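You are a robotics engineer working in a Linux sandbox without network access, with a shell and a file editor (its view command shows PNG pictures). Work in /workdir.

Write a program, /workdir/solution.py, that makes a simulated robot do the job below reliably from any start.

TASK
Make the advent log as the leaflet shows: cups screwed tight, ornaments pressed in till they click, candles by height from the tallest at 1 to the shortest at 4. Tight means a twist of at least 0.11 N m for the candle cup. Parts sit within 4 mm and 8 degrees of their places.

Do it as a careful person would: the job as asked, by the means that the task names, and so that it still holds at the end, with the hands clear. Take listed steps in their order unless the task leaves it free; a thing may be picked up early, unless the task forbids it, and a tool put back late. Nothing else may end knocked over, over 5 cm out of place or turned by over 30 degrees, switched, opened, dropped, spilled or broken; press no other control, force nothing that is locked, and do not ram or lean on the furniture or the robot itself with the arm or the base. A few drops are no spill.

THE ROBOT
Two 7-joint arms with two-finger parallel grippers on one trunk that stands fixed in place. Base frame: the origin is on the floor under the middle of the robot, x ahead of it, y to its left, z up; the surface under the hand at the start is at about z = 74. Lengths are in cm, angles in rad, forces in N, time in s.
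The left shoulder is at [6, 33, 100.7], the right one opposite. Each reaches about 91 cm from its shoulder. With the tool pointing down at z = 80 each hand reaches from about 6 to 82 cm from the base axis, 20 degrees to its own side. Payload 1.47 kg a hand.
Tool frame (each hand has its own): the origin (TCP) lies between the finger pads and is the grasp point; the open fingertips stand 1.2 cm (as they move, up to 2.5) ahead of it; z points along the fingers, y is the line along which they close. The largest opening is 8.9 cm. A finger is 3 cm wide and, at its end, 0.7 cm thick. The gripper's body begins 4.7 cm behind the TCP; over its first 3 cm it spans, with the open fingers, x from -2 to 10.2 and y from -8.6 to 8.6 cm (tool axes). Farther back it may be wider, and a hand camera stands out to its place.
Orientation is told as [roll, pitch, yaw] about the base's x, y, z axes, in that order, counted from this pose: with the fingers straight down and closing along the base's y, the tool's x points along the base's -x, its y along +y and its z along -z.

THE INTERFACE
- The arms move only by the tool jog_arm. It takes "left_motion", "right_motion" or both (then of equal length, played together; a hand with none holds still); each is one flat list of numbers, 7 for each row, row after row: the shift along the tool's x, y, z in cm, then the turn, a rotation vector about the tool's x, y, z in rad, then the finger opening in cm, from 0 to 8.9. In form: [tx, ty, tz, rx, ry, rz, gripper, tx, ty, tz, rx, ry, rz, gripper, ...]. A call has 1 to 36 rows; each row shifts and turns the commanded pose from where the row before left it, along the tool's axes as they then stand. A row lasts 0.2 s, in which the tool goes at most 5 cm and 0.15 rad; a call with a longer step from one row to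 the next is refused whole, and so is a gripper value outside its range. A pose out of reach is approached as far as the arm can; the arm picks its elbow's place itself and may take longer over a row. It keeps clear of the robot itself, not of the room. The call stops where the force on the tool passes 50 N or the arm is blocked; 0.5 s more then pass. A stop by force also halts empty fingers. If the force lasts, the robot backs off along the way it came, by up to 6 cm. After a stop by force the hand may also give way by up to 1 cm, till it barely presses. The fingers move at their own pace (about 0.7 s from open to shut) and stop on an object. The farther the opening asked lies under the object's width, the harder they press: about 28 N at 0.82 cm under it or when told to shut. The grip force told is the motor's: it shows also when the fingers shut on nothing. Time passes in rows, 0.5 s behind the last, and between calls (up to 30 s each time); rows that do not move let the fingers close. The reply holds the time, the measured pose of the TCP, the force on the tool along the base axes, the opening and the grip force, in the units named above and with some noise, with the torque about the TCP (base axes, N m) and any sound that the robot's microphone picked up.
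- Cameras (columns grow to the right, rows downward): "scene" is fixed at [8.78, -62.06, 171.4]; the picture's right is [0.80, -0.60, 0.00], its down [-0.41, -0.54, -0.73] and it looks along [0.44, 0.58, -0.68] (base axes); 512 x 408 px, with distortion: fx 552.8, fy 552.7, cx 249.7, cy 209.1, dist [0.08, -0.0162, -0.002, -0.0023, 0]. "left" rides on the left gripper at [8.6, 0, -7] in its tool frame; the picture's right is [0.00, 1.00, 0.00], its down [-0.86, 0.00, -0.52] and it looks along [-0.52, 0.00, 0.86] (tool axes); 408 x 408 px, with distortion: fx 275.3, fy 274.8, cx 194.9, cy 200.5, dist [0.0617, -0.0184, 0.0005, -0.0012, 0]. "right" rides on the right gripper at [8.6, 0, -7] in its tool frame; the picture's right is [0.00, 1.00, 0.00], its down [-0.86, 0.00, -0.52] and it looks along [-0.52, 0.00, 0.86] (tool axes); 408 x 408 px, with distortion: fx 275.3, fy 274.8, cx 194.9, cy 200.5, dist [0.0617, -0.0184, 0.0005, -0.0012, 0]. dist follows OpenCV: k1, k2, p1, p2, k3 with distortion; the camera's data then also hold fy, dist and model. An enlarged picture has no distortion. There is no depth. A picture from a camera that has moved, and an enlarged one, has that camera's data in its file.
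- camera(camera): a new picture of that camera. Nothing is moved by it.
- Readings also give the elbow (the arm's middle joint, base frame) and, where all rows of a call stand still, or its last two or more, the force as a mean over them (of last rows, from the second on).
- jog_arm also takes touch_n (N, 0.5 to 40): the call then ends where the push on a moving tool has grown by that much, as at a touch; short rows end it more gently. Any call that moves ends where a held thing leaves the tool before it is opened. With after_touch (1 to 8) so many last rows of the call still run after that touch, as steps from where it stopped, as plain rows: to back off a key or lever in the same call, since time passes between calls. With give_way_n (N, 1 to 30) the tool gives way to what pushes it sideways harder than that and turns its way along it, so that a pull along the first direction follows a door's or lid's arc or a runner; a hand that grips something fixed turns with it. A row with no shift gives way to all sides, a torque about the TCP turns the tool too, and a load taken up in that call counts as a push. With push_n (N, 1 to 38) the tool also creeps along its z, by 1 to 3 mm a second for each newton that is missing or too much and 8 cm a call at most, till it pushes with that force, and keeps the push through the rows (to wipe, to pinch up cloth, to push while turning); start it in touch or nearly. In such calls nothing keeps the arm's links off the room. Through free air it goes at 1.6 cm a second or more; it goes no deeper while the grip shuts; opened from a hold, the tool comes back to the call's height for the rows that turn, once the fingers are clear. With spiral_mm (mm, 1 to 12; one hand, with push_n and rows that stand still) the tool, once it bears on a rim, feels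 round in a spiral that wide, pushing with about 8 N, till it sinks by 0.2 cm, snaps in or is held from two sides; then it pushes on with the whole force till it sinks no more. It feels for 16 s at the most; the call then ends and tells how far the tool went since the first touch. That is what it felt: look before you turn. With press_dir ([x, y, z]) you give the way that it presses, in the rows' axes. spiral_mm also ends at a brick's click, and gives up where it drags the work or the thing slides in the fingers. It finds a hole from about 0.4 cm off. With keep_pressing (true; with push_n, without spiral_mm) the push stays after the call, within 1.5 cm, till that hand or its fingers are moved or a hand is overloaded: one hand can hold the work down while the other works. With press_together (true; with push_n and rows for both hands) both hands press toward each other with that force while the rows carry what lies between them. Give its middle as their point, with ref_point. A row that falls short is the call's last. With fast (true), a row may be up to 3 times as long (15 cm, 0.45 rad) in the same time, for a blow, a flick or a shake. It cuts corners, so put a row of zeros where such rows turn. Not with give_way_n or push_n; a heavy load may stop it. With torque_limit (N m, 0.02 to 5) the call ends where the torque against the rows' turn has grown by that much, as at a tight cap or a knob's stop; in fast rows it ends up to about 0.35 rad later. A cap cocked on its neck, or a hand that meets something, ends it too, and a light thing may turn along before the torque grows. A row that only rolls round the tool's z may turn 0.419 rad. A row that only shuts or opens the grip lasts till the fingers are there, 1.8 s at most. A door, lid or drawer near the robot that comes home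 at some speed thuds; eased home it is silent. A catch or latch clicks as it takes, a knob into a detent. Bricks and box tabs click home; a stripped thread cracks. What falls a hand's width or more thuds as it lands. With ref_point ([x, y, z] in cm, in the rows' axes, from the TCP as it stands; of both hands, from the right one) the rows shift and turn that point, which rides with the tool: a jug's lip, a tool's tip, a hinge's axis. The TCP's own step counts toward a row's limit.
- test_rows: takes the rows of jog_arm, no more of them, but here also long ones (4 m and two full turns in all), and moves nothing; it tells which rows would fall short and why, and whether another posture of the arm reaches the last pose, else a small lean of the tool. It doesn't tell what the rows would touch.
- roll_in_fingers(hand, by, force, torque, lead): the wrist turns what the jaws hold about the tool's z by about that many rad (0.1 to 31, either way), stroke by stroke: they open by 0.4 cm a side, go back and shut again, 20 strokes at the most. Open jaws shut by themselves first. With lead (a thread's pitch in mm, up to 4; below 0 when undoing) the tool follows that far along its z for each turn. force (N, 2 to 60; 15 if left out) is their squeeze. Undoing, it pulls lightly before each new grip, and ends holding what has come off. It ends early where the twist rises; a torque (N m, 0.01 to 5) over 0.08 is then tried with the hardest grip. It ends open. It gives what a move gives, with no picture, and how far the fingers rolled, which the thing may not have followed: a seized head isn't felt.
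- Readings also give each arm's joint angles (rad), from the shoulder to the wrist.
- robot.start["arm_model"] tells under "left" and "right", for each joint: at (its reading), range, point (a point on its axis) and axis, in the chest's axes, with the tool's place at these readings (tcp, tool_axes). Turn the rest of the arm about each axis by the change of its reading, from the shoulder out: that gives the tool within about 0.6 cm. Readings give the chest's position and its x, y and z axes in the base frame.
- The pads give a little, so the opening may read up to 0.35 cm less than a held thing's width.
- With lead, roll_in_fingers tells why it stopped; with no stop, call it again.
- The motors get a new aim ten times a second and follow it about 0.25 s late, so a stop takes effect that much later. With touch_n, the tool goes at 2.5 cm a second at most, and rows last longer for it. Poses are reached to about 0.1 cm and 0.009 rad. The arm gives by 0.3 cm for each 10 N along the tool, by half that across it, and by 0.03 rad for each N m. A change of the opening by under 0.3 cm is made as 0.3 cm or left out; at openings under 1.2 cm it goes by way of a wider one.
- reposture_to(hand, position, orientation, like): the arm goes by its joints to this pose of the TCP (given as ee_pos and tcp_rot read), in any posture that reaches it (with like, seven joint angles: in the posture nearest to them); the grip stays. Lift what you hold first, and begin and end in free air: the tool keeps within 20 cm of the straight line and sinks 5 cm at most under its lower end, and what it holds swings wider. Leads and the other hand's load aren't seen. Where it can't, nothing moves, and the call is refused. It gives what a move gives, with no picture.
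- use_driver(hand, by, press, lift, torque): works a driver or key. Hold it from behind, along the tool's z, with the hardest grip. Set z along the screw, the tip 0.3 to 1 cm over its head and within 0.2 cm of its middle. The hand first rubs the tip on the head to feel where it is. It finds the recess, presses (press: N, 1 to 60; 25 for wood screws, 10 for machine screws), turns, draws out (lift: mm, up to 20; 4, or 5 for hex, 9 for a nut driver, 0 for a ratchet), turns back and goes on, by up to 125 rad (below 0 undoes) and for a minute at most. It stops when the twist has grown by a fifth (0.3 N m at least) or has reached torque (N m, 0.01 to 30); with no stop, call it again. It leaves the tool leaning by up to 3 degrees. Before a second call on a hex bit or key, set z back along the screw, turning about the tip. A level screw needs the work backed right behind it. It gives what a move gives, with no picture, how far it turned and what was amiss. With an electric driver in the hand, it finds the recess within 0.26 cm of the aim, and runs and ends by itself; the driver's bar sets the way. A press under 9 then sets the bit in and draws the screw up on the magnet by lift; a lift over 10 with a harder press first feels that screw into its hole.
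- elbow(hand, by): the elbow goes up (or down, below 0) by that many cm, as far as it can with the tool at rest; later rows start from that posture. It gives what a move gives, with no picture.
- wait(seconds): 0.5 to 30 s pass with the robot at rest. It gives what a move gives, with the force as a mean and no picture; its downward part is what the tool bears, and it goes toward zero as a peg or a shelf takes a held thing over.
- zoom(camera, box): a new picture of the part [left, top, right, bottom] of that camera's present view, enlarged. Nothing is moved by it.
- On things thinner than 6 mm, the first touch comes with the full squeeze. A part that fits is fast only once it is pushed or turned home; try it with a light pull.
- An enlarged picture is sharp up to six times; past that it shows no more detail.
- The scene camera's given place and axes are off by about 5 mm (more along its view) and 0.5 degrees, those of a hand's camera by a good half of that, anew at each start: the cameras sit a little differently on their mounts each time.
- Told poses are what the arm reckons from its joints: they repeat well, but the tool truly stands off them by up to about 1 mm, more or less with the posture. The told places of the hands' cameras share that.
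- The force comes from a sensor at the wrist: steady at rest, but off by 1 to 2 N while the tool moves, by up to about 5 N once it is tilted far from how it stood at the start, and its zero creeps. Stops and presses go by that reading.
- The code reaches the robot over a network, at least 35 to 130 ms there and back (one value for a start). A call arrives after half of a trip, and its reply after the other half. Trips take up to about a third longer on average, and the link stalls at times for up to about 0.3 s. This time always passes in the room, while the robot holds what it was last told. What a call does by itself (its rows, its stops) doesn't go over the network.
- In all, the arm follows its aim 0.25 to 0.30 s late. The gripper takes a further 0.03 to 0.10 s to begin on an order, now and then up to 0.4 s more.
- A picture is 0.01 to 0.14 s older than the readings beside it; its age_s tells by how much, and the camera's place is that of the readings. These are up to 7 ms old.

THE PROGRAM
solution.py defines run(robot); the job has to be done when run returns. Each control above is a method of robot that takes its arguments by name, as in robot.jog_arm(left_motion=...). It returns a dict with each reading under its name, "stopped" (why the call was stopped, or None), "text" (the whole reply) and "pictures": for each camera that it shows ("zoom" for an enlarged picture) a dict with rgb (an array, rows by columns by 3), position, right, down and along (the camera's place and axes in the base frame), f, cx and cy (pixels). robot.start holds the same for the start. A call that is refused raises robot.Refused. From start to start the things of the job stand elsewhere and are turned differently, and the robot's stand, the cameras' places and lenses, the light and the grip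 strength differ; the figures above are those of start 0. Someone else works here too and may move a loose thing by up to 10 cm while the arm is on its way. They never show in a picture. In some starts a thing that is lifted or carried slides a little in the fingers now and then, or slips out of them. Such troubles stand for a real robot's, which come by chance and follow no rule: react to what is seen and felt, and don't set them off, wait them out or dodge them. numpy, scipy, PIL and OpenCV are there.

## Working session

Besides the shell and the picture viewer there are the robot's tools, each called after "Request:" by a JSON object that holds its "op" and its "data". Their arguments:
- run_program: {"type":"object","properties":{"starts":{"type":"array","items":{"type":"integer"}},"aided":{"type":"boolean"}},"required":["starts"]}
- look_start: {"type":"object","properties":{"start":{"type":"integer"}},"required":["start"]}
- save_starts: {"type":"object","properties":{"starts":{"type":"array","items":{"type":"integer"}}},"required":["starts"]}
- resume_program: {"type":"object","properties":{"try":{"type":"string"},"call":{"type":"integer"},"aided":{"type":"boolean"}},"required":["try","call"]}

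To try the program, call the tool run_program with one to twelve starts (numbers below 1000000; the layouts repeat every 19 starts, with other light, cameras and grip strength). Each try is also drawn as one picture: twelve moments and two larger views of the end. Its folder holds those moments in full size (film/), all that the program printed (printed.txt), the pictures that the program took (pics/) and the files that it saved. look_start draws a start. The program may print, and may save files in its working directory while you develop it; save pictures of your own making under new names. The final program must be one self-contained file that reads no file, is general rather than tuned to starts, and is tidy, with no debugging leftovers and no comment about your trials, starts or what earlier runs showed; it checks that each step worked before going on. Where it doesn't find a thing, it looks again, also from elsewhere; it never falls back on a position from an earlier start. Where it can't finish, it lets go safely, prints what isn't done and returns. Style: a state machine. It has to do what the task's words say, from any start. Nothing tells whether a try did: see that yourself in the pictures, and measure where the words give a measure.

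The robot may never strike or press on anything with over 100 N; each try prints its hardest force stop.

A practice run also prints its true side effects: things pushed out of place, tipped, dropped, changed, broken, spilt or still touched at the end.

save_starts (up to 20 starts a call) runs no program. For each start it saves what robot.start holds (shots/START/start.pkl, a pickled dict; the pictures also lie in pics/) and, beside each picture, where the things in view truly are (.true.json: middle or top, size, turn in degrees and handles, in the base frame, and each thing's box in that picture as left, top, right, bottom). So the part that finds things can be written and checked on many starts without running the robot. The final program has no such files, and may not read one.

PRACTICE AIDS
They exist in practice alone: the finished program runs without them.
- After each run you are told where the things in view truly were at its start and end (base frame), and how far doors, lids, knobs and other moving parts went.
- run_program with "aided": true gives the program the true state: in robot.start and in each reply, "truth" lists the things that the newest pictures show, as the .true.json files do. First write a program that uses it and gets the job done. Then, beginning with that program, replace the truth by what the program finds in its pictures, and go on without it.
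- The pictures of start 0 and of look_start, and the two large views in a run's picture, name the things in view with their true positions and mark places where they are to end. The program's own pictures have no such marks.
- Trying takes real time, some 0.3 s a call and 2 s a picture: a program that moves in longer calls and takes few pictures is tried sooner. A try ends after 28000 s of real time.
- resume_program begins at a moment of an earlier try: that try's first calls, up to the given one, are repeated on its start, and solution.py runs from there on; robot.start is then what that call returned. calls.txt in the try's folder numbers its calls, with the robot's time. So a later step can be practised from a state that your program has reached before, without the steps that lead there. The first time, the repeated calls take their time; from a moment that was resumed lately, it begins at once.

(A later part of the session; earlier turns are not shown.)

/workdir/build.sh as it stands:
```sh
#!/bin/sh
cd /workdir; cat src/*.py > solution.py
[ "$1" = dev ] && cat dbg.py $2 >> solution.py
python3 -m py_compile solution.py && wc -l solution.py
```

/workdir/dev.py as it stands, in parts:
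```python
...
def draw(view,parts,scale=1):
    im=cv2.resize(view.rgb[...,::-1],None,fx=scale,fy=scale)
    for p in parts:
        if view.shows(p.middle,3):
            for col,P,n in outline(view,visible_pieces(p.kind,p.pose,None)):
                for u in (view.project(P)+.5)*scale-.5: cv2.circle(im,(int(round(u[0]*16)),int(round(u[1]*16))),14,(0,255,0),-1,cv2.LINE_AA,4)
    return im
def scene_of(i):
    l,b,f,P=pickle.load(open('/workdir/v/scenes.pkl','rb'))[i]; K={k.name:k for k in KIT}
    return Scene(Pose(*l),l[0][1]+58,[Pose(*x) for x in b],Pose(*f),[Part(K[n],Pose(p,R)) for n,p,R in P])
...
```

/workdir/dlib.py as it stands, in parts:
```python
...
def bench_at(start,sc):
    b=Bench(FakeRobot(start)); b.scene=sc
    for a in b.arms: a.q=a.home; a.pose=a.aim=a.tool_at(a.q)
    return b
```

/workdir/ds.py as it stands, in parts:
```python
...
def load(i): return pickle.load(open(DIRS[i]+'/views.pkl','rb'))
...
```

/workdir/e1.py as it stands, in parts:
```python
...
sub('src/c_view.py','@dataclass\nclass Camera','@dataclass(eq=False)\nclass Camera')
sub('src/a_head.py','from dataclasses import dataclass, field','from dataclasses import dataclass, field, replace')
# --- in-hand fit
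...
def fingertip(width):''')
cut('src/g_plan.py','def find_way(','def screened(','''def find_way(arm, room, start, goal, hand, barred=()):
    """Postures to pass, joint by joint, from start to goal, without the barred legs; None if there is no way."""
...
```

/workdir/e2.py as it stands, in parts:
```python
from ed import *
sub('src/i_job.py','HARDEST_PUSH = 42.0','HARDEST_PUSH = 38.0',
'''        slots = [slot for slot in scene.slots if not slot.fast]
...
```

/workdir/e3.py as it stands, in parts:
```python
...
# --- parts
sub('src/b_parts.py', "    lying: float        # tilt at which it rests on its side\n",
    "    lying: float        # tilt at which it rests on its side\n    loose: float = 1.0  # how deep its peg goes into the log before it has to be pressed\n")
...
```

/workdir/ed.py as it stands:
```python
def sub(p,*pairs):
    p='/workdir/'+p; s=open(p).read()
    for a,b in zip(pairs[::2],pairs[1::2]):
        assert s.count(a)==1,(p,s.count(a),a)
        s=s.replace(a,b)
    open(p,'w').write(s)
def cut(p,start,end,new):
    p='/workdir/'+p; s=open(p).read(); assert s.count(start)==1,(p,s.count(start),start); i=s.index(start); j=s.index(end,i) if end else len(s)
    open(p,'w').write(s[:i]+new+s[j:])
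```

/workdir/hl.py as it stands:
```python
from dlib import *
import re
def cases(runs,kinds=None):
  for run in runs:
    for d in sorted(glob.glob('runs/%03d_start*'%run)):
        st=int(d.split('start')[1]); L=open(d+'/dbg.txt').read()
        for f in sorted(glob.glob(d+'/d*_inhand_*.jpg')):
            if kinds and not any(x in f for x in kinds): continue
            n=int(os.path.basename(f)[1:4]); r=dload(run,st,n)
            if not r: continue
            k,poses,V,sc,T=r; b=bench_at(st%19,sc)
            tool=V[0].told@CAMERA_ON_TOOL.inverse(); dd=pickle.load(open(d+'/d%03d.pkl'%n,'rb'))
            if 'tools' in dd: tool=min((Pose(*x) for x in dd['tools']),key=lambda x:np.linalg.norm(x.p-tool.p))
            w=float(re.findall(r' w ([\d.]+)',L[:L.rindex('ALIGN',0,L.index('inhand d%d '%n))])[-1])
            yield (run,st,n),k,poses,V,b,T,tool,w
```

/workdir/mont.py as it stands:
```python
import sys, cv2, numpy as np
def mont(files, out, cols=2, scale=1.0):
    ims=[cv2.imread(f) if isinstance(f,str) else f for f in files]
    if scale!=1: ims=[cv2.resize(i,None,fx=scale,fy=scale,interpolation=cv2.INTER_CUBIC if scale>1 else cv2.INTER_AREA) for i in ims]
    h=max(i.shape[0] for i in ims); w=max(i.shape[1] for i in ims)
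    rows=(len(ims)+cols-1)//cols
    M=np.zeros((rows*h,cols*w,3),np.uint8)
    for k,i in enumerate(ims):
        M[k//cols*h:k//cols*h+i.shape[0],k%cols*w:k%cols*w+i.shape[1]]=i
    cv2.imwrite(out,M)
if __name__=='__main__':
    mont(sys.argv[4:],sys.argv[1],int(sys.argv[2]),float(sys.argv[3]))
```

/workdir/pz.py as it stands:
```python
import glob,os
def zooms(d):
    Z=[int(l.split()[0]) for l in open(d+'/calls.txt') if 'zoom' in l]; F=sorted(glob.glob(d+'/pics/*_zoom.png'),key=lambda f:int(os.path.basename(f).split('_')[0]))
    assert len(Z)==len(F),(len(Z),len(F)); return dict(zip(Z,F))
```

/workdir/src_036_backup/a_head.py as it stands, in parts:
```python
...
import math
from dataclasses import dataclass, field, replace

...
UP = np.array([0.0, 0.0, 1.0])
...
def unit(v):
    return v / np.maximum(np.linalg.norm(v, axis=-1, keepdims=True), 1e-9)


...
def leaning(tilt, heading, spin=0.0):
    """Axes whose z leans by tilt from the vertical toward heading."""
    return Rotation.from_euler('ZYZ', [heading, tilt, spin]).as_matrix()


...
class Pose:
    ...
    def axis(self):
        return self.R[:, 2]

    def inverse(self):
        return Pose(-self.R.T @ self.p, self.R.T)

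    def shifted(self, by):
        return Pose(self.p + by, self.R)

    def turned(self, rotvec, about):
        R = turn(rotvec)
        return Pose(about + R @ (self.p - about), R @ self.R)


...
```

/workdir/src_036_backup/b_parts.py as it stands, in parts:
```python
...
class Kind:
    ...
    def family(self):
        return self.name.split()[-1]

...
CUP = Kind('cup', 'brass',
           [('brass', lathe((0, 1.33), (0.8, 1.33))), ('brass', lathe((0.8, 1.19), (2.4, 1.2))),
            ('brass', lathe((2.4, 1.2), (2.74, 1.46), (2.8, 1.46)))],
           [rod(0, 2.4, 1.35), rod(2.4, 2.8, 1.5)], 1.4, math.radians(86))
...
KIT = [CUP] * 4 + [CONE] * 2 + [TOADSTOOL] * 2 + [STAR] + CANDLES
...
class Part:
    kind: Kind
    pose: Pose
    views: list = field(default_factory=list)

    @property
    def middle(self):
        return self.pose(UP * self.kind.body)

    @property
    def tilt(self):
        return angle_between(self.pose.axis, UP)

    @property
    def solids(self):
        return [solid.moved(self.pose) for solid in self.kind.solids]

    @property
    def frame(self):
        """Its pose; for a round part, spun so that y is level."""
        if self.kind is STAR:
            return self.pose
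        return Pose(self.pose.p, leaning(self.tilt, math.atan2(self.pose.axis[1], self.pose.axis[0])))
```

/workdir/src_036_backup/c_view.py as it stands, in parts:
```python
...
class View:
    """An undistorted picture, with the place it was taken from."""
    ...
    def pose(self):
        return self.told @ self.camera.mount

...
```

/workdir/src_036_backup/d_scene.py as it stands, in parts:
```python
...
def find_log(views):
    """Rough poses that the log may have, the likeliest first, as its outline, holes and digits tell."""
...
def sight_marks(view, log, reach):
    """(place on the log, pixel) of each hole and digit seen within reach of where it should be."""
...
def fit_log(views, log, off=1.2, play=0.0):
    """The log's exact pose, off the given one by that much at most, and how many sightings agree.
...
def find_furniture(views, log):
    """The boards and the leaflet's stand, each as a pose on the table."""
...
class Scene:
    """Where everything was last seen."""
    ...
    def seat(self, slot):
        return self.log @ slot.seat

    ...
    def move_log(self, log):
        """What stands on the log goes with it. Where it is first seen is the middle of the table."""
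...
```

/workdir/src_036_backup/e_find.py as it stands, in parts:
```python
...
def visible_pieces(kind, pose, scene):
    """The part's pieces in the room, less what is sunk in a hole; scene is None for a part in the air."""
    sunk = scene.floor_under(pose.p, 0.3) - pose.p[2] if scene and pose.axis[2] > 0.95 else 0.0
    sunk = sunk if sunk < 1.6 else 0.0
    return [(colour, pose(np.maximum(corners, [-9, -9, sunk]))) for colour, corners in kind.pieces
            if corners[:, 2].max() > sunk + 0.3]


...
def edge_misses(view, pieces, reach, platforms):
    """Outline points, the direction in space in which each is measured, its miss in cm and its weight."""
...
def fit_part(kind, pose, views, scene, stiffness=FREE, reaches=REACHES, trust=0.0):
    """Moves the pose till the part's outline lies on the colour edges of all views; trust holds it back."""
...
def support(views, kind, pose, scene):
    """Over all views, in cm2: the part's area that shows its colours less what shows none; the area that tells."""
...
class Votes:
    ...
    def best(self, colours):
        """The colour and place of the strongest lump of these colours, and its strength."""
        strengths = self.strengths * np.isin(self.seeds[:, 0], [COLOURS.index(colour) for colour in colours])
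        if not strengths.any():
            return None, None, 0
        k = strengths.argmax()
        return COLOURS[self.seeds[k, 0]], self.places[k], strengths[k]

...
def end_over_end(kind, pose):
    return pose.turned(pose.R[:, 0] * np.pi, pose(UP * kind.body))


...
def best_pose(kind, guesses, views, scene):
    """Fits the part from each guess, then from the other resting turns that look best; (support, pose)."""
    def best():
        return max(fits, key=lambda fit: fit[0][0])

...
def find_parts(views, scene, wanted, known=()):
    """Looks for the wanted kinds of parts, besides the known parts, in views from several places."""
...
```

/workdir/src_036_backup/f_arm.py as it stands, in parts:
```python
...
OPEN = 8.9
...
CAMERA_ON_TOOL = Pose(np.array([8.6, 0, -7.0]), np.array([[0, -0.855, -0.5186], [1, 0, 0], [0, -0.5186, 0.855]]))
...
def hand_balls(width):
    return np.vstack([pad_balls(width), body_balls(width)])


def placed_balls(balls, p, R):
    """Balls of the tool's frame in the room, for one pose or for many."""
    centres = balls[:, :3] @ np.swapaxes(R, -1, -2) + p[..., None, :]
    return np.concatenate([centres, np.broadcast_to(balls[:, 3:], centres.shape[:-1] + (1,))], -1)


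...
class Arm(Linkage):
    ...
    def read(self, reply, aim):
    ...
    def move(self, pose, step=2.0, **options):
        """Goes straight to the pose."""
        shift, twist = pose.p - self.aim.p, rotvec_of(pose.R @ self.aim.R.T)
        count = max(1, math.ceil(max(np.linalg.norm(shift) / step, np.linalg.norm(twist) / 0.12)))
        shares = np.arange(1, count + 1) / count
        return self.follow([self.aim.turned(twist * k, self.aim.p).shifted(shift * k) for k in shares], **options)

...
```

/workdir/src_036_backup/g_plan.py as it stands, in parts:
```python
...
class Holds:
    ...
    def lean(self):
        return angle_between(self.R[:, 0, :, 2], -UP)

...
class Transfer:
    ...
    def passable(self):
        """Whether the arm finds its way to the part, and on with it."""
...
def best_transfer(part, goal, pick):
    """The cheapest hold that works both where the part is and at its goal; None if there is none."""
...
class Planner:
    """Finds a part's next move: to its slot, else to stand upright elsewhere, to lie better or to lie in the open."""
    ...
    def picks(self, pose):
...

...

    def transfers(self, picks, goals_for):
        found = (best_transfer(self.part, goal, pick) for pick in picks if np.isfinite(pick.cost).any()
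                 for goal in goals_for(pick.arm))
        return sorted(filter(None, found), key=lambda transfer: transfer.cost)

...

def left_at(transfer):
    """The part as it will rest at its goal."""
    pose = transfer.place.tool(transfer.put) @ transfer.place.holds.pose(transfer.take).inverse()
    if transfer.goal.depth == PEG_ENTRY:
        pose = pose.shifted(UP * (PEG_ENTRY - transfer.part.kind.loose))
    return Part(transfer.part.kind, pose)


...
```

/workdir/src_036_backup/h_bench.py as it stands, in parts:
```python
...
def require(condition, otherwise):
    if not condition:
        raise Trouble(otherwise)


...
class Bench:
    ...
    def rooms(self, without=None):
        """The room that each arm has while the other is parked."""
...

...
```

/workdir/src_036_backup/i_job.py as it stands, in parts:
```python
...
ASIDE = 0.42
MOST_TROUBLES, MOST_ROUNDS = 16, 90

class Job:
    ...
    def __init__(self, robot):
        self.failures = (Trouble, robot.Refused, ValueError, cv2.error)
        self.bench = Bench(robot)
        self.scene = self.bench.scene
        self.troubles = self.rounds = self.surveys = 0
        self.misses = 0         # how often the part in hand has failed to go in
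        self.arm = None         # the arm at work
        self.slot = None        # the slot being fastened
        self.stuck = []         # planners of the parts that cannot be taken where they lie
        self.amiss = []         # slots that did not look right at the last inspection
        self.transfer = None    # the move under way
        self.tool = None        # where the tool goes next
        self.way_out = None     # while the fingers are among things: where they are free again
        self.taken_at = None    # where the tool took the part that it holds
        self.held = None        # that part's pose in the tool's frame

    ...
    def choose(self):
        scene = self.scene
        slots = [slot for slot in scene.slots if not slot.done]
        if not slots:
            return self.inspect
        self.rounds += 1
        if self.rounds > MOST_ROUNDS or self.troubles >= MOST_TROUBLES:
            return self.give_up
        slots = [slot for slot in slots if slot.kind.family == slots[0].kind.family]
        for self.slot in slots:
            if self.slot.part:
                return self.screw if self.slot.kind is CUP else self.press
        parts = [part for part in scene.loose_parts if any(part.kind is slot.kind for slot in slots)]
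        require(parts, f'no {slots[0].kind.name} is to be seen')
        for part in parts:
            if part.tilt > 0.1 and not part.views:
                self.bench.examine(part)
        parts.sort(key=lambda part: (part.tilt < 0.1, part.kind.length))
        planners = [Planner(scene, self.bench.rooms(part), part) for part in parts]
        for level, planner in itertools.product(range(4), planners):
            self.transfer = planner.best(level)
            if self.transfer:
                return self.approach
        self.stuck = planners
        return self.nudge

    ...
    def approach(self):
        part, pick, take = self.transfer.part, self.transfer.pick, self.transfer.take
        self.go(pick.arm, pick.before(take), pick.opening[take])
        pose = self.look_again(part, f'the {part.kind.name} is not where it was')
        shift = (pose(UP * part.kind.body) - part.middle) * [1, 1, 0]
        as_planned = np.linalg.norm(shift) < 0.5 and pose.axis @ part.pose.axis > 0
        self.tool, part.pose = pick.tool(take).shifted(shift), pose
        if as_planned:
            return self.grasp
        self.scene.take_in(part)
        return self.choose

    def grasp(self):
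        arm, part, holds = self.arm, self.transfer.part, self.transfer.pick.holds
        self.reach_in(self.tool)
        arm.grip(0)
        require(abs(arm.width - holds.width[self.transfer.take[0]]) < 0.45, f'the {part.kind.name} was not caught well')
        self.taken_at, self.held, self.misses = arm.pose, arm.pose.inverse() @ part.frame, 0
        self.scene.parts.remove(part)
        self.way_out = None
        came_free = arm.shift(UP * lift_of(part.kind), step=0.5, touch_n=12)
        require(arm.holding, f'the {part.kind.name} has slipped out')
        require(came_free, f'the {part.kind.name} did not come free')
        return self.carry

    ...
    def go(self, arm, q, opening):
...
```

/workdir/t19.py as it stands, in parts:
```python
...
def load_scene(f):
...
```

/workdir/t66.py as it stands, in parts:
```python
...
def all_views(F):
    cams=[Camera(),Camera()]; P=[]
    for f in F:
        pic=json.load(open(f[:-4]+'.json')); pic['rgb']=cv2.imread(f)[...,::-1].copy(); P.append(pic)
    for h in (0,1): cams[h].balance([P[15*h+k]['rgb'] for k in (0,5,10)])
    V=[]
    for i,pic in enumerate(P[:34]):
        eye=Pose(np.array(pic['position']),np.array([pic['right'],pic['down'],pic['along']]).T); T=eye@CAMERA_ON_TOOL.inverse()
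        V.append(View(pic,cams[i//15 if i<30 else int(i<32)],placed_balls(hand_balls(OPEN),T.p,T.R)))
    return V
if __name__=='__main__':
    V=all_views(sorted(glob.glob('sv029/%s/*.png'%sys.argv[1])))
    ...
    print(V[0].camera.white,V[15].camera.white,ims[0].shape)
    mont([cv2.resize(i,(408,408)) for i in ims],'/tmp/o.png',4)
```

View /workdir/runs/036_start369/film.png

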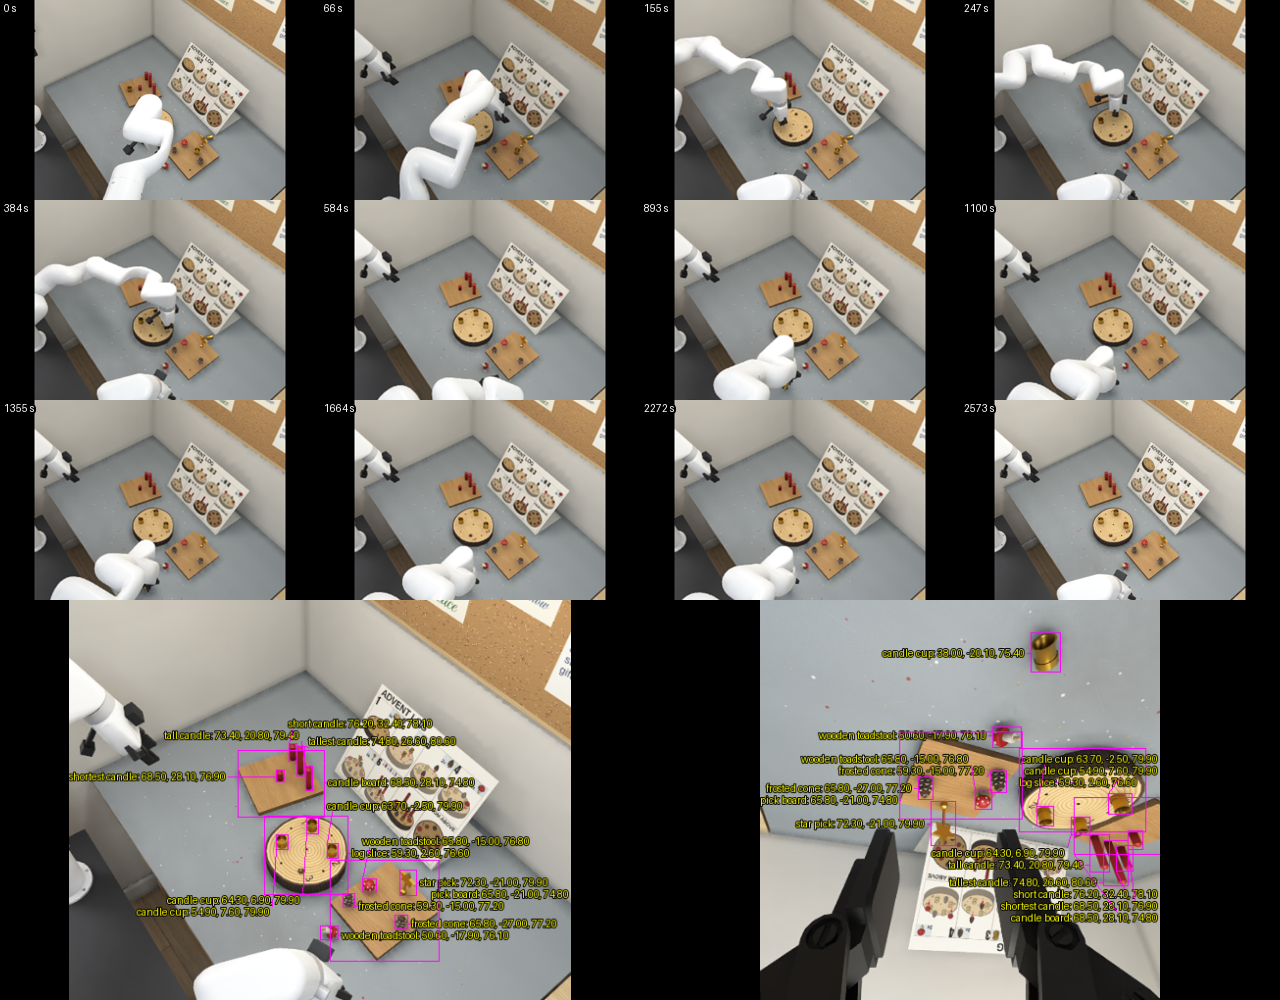

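```bash
cd /workdir && cat > t77.py <<'E'
from hl import *
from t66 import all_views
from pz import zooms
from mont import mont
def mf(kind,pose,V,sc):
    rows=np.vstack([edge_misses(v,visible_pieces(kind,pose,sc),.3,sc.platforms) for v in V]); return (np.minimum(abs(rows[:,6]),.15)@rows[:,7]+1)/(rows[:,7].sum()+1)
def view_of(f,cam,w=OPEN):
    pic=json.load(open(f[:-4]+'.json')); pic['rgb']=cv2.imread(f)[...,::-1].copy()
    eye=Pose(np.array(pic['position']),np.array([pic['right'],pic['down'],pic['along']]).T); T=eye@CAMERA_ON_TOOL.inverse()
    return View(pic,cam,placed_balls(hand_balls(w),T.p,T.R))
def scene369():
    Z=zooms('runs/036_start369'); V=all_views([Z[k] for k in Z if k<50]); Q=[v for i,v in enumerate(V[:30]) if i%5]; close=V[30:]
    log=max(find_log(close),key=lambda log:sum(len(sight_marks(v,log,1.2)) for v in close)); sc=Scene(); log,n=fit_log(Q+close,log,play=.3); sc.move_log(log)
    sc.boards,sc.leaflet=find_furniture(V[:30:5],sc.log)
    return Z,V,sc
if __name__=='__main__':
    Z,V,sc=scene369(); b=bench_at(369%19,sc); cam=V[15].camera; ks=[k for k in Z if k>275]; ims=[]; rwr=right_way_round
    import dev; dev.right_way_round=lambda k,p,v,s:p
    for c in range(5):
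        part=Part(CUP,Pose(np.array([38,-20,75.4]),leaning(np.radians(86),0))); sc.parts=[part]
        W=[b.read(view_of(Z[k],cam),part) for k in ks[3*c:3*c+2]]
        A=np.array([np.eye(3)-np.outer(d,d) for d in [unit(w.pose.R@[(w.rgb.shape[1]/2-w.centre[0])/w.f,(w.rgb.shape[0]/2-w.centre[1])/w.f,1]) for w in W]])
        m=np.linalg.solve(A.sum(0),sum(a@w.pose.p for a,w in zip(A,W))); part.pose=part.pose.shifted(m-part.middle)
        seen,p=best_pose(CUP,[part.pose],W,sc); o=fit_part(CUP,end_over_end(CUP,p),W,sc)
        print(ks[3*c],p(UP*1.4),p.axis,'sup',seen,support(W,CUP,o,sc),'mf %.3f %.3f'%(mf(CUP,p,W,sc),mf(CUP,o,W,sc)),'flipped' if rwr(CUP,p,W,sc).axis@p.axis<0 else '')
        if c<3: ims+=[draw(w,[Part(CUP,q)]) for q in (p,o) for w in W]+[cv2.cvtColor(w.evidence['brass'],cv2.COLOR_GRAY2BGR) for w in W]
    mont([cv2.resize(i[i.shape[0]//5:-i.shape[0]//5,i.shape[1]//5:-i.shape[1]//5],(260,260)) for i in ims],'/tmp/o.png',6)
E
python3 t77.py
```

```text
278 [ 38.091 -19.878  75.321] [-0.709 -0.705  0.007] sup [15.785 17.355] [15.346 17.382] mf 0.042 0.057 
295 [ 38.001 -19.916  75.326] [-0.71  -0.704  0.003] sup [15.419 17.167] [14.734 17.257] mf 0.048 0.064 
312 [ 38.028 -19.943  75.345] [-0.708 -0.706  0.02 ] sup [15.661 17.411] [14.897 17.549] mf 0.046 0.065 
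329 [ 37.99  -19.995  75.333] [-0.723 -0.69   0.011] sup [15.682 17.31 ] [14.895 17.457] mf 0.043 0.065 
346 [ 38.005 -19.978  75.353] [-0.714 -0.7    0.012] sup [15.638 17.362] [15.187 17.382] mf 0.047 0.063 
```

View /tmp/o.png

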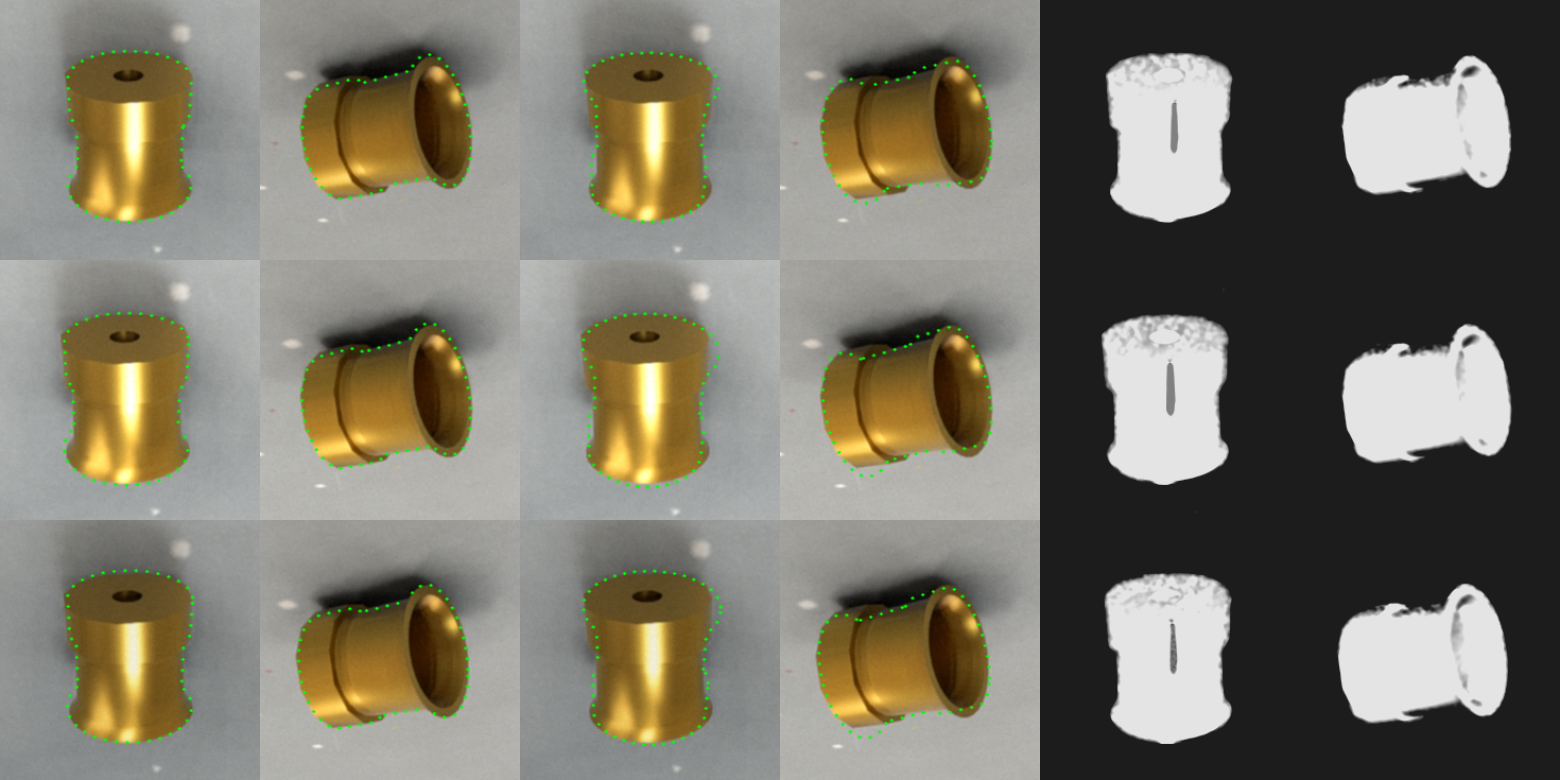

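```bash
cd /workdir && cat > t78.py <<'E'
from t77 import *
import os
if not os.path.exists('/tmp/sc369.pkl'):
    Z,V,sc=scene369(); sc.parts=find_parts([v for i,v in enumerate(V[:30]) if i%5]+V[30:],sc,KIT)
    pickle.dump(((sc.log.p,sc.log.R),[(b.p,b.R) for b in sc.boards],(sc.leaflet.p,sc.leaflet.R),[(p.kind.name,p.pose.p,p.pose.R) for p in sc.parts]),open('/tmp/sc369.pkl','wb'))
sc=load_scene('/tmp/sc369.pkl'); b=bench_at(369%19,sc)
cups=[p for p in sc.parts if p.kind is CUP]; cup=max(cups,key=lambda p:p.tilt)
for c,i in zip([c for c in cups if c is not cup],(0,1,3)): c.pose=sc.seat(sc.slots[i]); sc.slots[i].part=c
def desc(t): return '%s lean %d w %.2f cost %.1f -> %s head %d'%(t.pick.arm.hand,np.degrees(t.pick.holds.lean[t.take[0]])+.5,t.pick.holds.width[t.take[0]],t.cost,t.goal.pose(UP*1.4).round(1),np.degrees(np.arctan2(*t.goal.pose.axis[1::-1])))
if __name__=='__main__':
  first=cup.pose
  for tilt in (None,83,86,88,89.6):
    if tilt: R=leaning(np.radians(tilt),np.radians(-135.2)); cup.pose=Pose(np.array([38.03,-19.93,75.33])-R[:,2]*1.4,R)
    pl=Planner(sc,b.rooms(cup),cup)
    for level in range(4):
        t=pl.best(level)
        if t: print(tilt,level,desc(t)); break
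    if not tilt:
      for t in pl.transfers(pl.start,pl.lying_goals):
        on=pl.picks(left_at(t).frame); print('   ',desc(t),'|',[[desc(x) for x in pl.transfers(on,g)[:1]] for g in pl.levels[:2]])
E
python3 t78.py; SRC=/workdir/src_031_backup python3 t78.py | grep -v '^  '
```

```text
None 2 right lean 103 w 2.90 cost 5.0 -> [ 38.  -20.   75.4] head -90
    right lean 103 w 2.90 cost 5.0 -> [ 38.  -20.   75.4] head -90 | [['right lean 32 w 2.90 cost 5.4 -> [54.3 -1.8 80.2] head 0'], ['right lean 45 w 2.90 cost 5.3 -> [ 38.  -20.   75.4] head 0']]
    right lean 103 w 2.90 cost 5.0 -> [ 38.  -20.   75.4] head -135 | [[], ['right lean 63 w 2.90 cost 8.9 -> [ 38.  -20.   75.4] head 0']]
    right lean 103 w 2.90 cost 5.1 -> [ 38.  -20.   75.4] head 180 | [['left lean 32 w 2.90 cost 8.2 -> [54.3 -1.8 80.2] head 0'], ['left lean 45 w 2.90 cost 7.6 -> [44.  20.  75.4] head 0']]
    right lean 103 w 2.90 cost 5.1 -> [ 38.  -20.   75.4] head 135 | [['right lean 32 w 2.90 cost 5.9 -> [54.3 -1.8 80.2] head 0'], ['right lean 45 w 2.90 cost 5.3 -> [ 38.  -20.   75.4] head 0']]
    right lean 103 w 2.90 cost 5.6 -> [ 38.  -20.   75.4] head -45 | [['right lean 22 w 2.90 cost 5.2 -> [54.3 -1.8 80.2] head 0'], ['right lean 45 w 2.90 cost 5.1 -> [ 38.  -20.   75.4] head 0']]
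    right lean 103 w 2.90 cost 5.9 -> [ 38.  -20.   75.4] head 90 | [['right lean 32 w 2.90 cost 5.2 -> [54.3 -1.8 80.2] head 0'], ['right lean 45 w 2.90 cost 5.1 -> [ 38.  -20.   75.4] head 0']]
    right lean 83 w 2.65 cost 12.9 -> [ 38.  -20.   75.4] head 0 | [[], ['right lean 63 w 2.90 cost 5.9 -> [ 38.  -20.   75.4] head 0']]
    right lean 83 w 2.65 cost 13.4 -> [ 38.  -20.   75.4] head 44 | [['left lean 32 w 2.90 cost 5.6 -> [54.3 -1.8 80.2] head 0'], ['right lean 45 w 2.90 cost 5.2 -> [ 38.  -20.   75.4] head 0']]
83 1 right lean 63 w 2.90 cost 8.7 -> [ 38.  -20.   75.4] head 0
86 2 right lean 92 w 2.90 cost 3.8 -> [ 38.  -20.   75.4] head -135
88 2 right lean 92 w 2.90 cost 3.9 -> [ 38.  -20.   75.4] head -135
89.6 2 right lean 92 w 2.90 cost 4.1 -> [ 38.  -20.   75.4] head -135
None 2 right lean 103 w 2.90 cost 5.0 -> [ 38.  -20.   75.4] head -90
83 1 right lean 63 w 2.90 cost 8.7 -> [ 38.  -20.   75.4] head 0
86 2 right lean 92 w 2.90 cost 3.8 -> [ 38.  -20.   75.4] head -135
88 2 right lean 92 w 2.90 cost 3.9 -> [ 38.  -20.   75.4] head -135
89.6 2 right lean 92 w 2.90 cost 4.1 -> [ 38.  -20.   75.4] head -135
```

```bash
cd /workdir && sed -n 1,32p src/a_head.py && python3 - <<'E'
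from ed import *
sub('src/b_parts.py',"""    views: list = field(default_factory=list)
""","""    views: list = field(default_factory=list)
    earlier: list = field(default_factory=list)     # the poses from which it has been taken
""")
cut('src/g_plan.py',"    def transfers(self, picks, goals_for):","def left_at(transfer):",'''    def leads_on(self, goal):
        """Whether the goal is a slot or a pose that the part has not had yet."""
        return goal.slot or not any(np.linalg.norm(goal.pose.p - pose.p) < 2 and goal.pose.axis @ pose.axis > 0.93
                                    for pose in [self.part.pose, *self.part.earlier])

    def transfers(self, picks, goals_for):
        found = (best_transfer(self.part, goal, pick) for pick in picks if np.isfinite(pick.cost).any()
                 for goal in goals_for(pick.arm) if self.leads_on(goal))
        return list(filter(None, found))

    def onward_cost(self, transfer, level):
        """What it costs to go on from the transfer's goal to one of a better level."""
        picks = self.picks(left_at(transfer).frame)
        for better, goals_for in enumerate(self.levels[:level]):
            if moves := self.transfers(picks, goals_for):
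                return min(move.cost for move in moves) + 4 * better
        return np.inf

    def best(self, level):
        """The cheapest move to a goal of that level, counted with the move that has to follow it."""
        transfers = self.transfers(self.start, self.levels[level])
        costs = [transfer.cost + (self.onward_cost(transfer, level) if level in (1, 2) else 0) for transfer in transfers]
        return next((transfers[k] for k in np.argsort(costs) if np.isfinite(costs[k]) and transfers[k].passable()), None)


''')
sub('src/i_job.py',"MOST_TROUBLES, MOST_ROUNDS = 16, 90","MOST_TROUBLES, MOST_MOVES = 16, 8",
"""        self.troubles = self.rounds = self.surveys = 0
""","""        self.troubles = self.surveys = 0
        self.moves = Counter()  # how many moves were begun with so many slots done
""","""        self.rounds += 1
        if self.rounds > MOST_ROUNDS or self.troubles >= MOST_TROUBLES:
""","""        if self.troubles >= MOST_TROUBLES:
""","""        part, pick, take = self.transfer.part, self.transfer.pick, self.transfer.take
        self.go(pick.arm,""","""        part, pick, take = self.transfer.part, self.transfer.pick, self.transfer.take
        done = sum(bool(slot.done) for slot in self.scene.slots)
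        self.moves[done] += 1
        require(self.moves[done] % MOST_MOVES, f'no headway with the {part.kind.name}')
        self.go(pick.arm,""","""        self.scene.parts.remove(part)
        self.way_out = None
""","""        self.scene.parts.remove(part)
        part.earlier.append(part.pose)
        self.way_out = None
""")
sub('src/a_head.py',"from dataclasses import","from collections import Counter\nfrom dataclasses import")
E
cat src/*.py | awk 'length>120'
```

```text
"""Builds the advent log that the leaflet shows, with two arms and their hand cameras.

The job is a state machine (class Job, at the end). Lengths are in cm, angles in rad, forces in N.
"""
import functools
import itertools
import math
from dataclasses import dataclass, field, replace

import cv2
import numpy as np
from scipy.ndimage import uniform_filter
from scipy.optimize import least_squares
from scipy.sparse.csgraph import dijkstra
from scipy.spatial.distance import cdist
from scipy.spatial.transform import Rotation

cv2.setNumThreads(1)

HANDS = ('left', 'right')
SIDE = {'left': 1, 'right': -1}
UP = np.array([0.0, 0.0, 1.0])

TABLE = 74.0
WORK_AREA = np.array([[28.0, -56.0], [90.0, 56.0]])
BOARD_SIZE = np.array([18.0, 20.0, 1.6])
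SHEET_WIDTH, SHEET_LENGTH, SHEET_LEAN, STAND_DEPTH = 42.0, 29.7, math.radians(27), 19.3

# The log's own frame lies in its top face; x points to the hole between the numbers 1 and 2.
LOG_RADIUS, LOG_HEIGHT, STUD_HEIGHT, PEG_LENGTH = 10.8, 4.5, 0.8, 1.1
LOG_TOP = TABLE + LOG_HEIGHT
CUP_FLOOR, CUP_RIM, THREAD_LENGTH, THREAD_LEAD = 1.2, 2.8, 0.3, 0.1
        costs = [transfer.cost + (self.onward_cost(transfer, level) if level in (1, 2) else 0) for transfer in transfers]
        return next((transfers[k] for k in np.argsort(costs) if np.isfinite(costs[k]) and transfers[k].passable()), None)
```

```bash
cd /workdir && python3 - <<'E'
from ed import *
cut('src/g_plan.py',"    def best(self, level):","def left_at(transfer):",'''    def best(self, level):
        """The cheapest move to a goal of that level, counted with the move that has to follow it."""
        transfers = self.transfers(self.start, self.levels[level])
        if level in (1, 2):
            for transfer in transfers:
                transfer.cost += self.onward_cost(transfer, level)
        transfers.sort(key=lambda transfer: transfer.cost)
        return next((transfer for transfer in transfers if np.isfinite(transfer.cost) and transfer.passable()), None)


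''')
E
cat > t79.py <<'E'
# whole-job planning with noisy way stations
from hl import *
for i in map(int,sys.argv[1:]):
    sc=scene_of(i); b=bench_at(i,sc); rng=np.random.default_rng(i); out=[]; worst=0
    for _ in range(45):
        slots=[s for s in sc.slots if not s.part]
        if not slots: break
        slots=[s for s in slots if s.kind.family==slots[0].kind.family]
        parts=sorted([p for p in sc.loose_parts if any(p.kind is s.kind for s in slots)],key=lambda p:(p.tilt<.1,p.kind.length)); t0=time.process_time()
        P=[Planner(sc,b.rooms(p),p) for p in parts]
        for level,pl in itertools.product(range(4),P):
            t=pl.best(level)
            if t: break
        worst=max(worst,time.process_time()-t0)
        if not t: out.append(parts[0].kind.name+':NUDGE'); s=next(s for s in slots if s.kind is parts[0].kind); s.part=parts[0]; parts[0].pose=sc.seat(s); continue
        part=t.part; lean=round(float(np.degrees(t.pick.holds.lean[t.take[0]])))
        if level or part.tilt>.1: out.append('%s:%d%s%d'%(part.kind.family[:4],level,t.pick.arm.hand[0],lean)+'BASE'*bool(t.pick.holds.width[t.take[0]]==2.65))
        getattr(part,'earlier',[]).append(part.pose)
        if level==0: t.goal.slot.part=part; part.pose=sc.seat(t.goal.slot)
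        else:
            part.pose=left_at(t).pose
            if part.tilt>.1: part.pose=part.pose.turned(UP*rng.normal(0,.1)+part.frame.R[:,1]*rng.normal(0,.03)*(part.kind is CUP),part.middle).shifted(rng.normal(0,.3,3)*[1,1,0])
    print(i,'cpu %.0f'%worst,*out,flush=True)
E
(SRC=/workdir/src_036_backup timeout 570 python3 t79.py $(seq 0 18) > /tmp/a.txt 2>&1 &); timeout 570 python3 t79.py $(seq 0 18) > /tmp/b.txt 2>&1; paste -d'\n' /tmp/a.txt /tmp/b.txt
```

```text
0 cpu 6
0 cpu 6
1 cpu 5 cup:0r32 cup:2r92 cup:0r32 cone:2r103 cone:0r83
1 cpu 5 cup:0r32 cup:2r92 cup:0r32 cone:2r103 cone:0r45
2 cpu 5 cup:2r92 cup:0r32 toad:0r45
2 cpu 5 cup:2r83 cup:0l22 toad:0r45
3 cpu 9 cup:1l63 cup:1r63 cone:0r45 toad:2r130 toad:0r45
3 cpu 8 cup:1l63 cup:1r63 cone:0r45 toad:2r130 toad:0r45
4 cpu 6 cup:2r92 cup:0r32 cone:0r45 toad:2r115 toad:0r45
4 cpu 5 cup:2r92 cup:0r32 cone:0r45 toad:2r115 toad:0r45
5 cpu 6 cup:2r92 cup:0r32 cone:0r45 cone:2r103 cone:0r69
5 cpu 8 cup:2r92 cup:0r32 cone:0r45 cone:2r103 cone:0r45
6 cpu 6 cone:2r115 cone:0r63 cone:NUDGE
6 cpu 6 cone:2r115 cone:0r63 cone:NUDGE
7 cpu 10 cup:1l55 cone:2r115 cone:0r45
7 cpu 8 cup:1l55 cone:2r103 cone:0r45
8 cpu 6 cup:2r103 cup:0r32 toad:2r115 toad:0r45
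8 cpu 7 cup:2r103 cup:0r32 toad:2r115 toad:0r45
9 cpu 5 cup:0l32 cone:0r75 cone:2r115 cone:0r45 toad:0r55
9 cpu 4 cup:0l32 cone:0r75 cone:2r115 cone:0r45 toad:0r55
10 cpu 6 cup:2r103 cup:0r32 cone:0r83 star:3r83 star:0r32
10 cpu 5 cup:2r103 cup:0r32 cone:0r83 star:3r83 star:0r32
11 cpu 8 cup:2r83 cup:1r69 star:0r92
11 cpu 9 cup:2r83 cup:0l32 star:0r92
12 cpu 10 cone:0r63 star:0r83
12 cpu 9 cone:0r63 star:0r83
```

```bash
cd /workdir && (SRC=/workdir/src_036_backup timeout 500 python3 t79.py $(seq 13 18) > /tmp/a.txt 2>&1 &); timeout 500 python3 t79.py $(seq 13 18) > /tmp/b.txt 2>&1; paste -d'\n' /tmp/a.txt /tmp/b.txt; python3 t78.py | grep -v '^  '
```

```text
13 cpu 10 cup:0l32 cup:1l63 toad:0r32 star:2r103 star:0r75
13 cpu 10 cup:0l32 cup:1l63 toad:0r32 star:2r103 star:0r75
14 cpu 6 cup:0r32 cup:2r83 cup:0l32 cone:NUDGE toad:0r45
14 cpu 6 cup:0r32 cup:2r83 cup:0r32 cone:NUDGE toad:0r45
15 cpu 9 cup:2r83 cup:1r63 cone:0r75 star:2r83 star:0r75
15 cpu 10 cup:2r83 cup:0r32 cone:0r75 star:2r83 star:0r75
16 cpu 7 cup:0r7 cup:1l63 cone:0r63 star:0l83
16 cpu 8 cup:0r7 cup:1l63 cone:0r63 star:0l83
17 cpu 5 cup:2r75 cup:0r32 cone:0r55 toad:2r130 toad:0r45 toad:2r115 toad:0r45
17 cpu 8 cup:2r75 cup:0r32 cone:0r55 toad:2r130 toad:0r45 toad:2r115 toad:0r45
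18 cpu 9 cup:1r55 cone:2r103 cone:0r75 toad:3r160 toad:2r115 toad:0r45
18 cpu 8 cup:1r55 cone:2r103 cone:0r45 toad:3r160 toad:2r115 toad:0r45
None 2 right lean 103 w 2.90 cost 10.4 -> [ 38.  -20.   75.4] head -90
83 1 right lean 63 w 2.90 cost 9.4 -> [ 38.  -20.   75.4] head 0
86 2 right lean 92 w 2.90 cost 9.5 -> [ 38.  -20.   75.4] head -90
88 2 right lean 92 w 2.90 cost 9.7 -> [ 38.  -20.   75.4] head -90
89.6 2 right lean 103 w 2.90 cost 9.7 -> [ 38.  -20.   75.4] head -90
```

```bash
cd /workdir && ./build.sh && awk 'length>120' solution.py; python3 unused.py; cp solution.py final_037.py && rm -rf src_037_backup && cp -r src src_037_backup
```

```text
2324 solution.py
once __matmul__ 86
once __call__ 89
```

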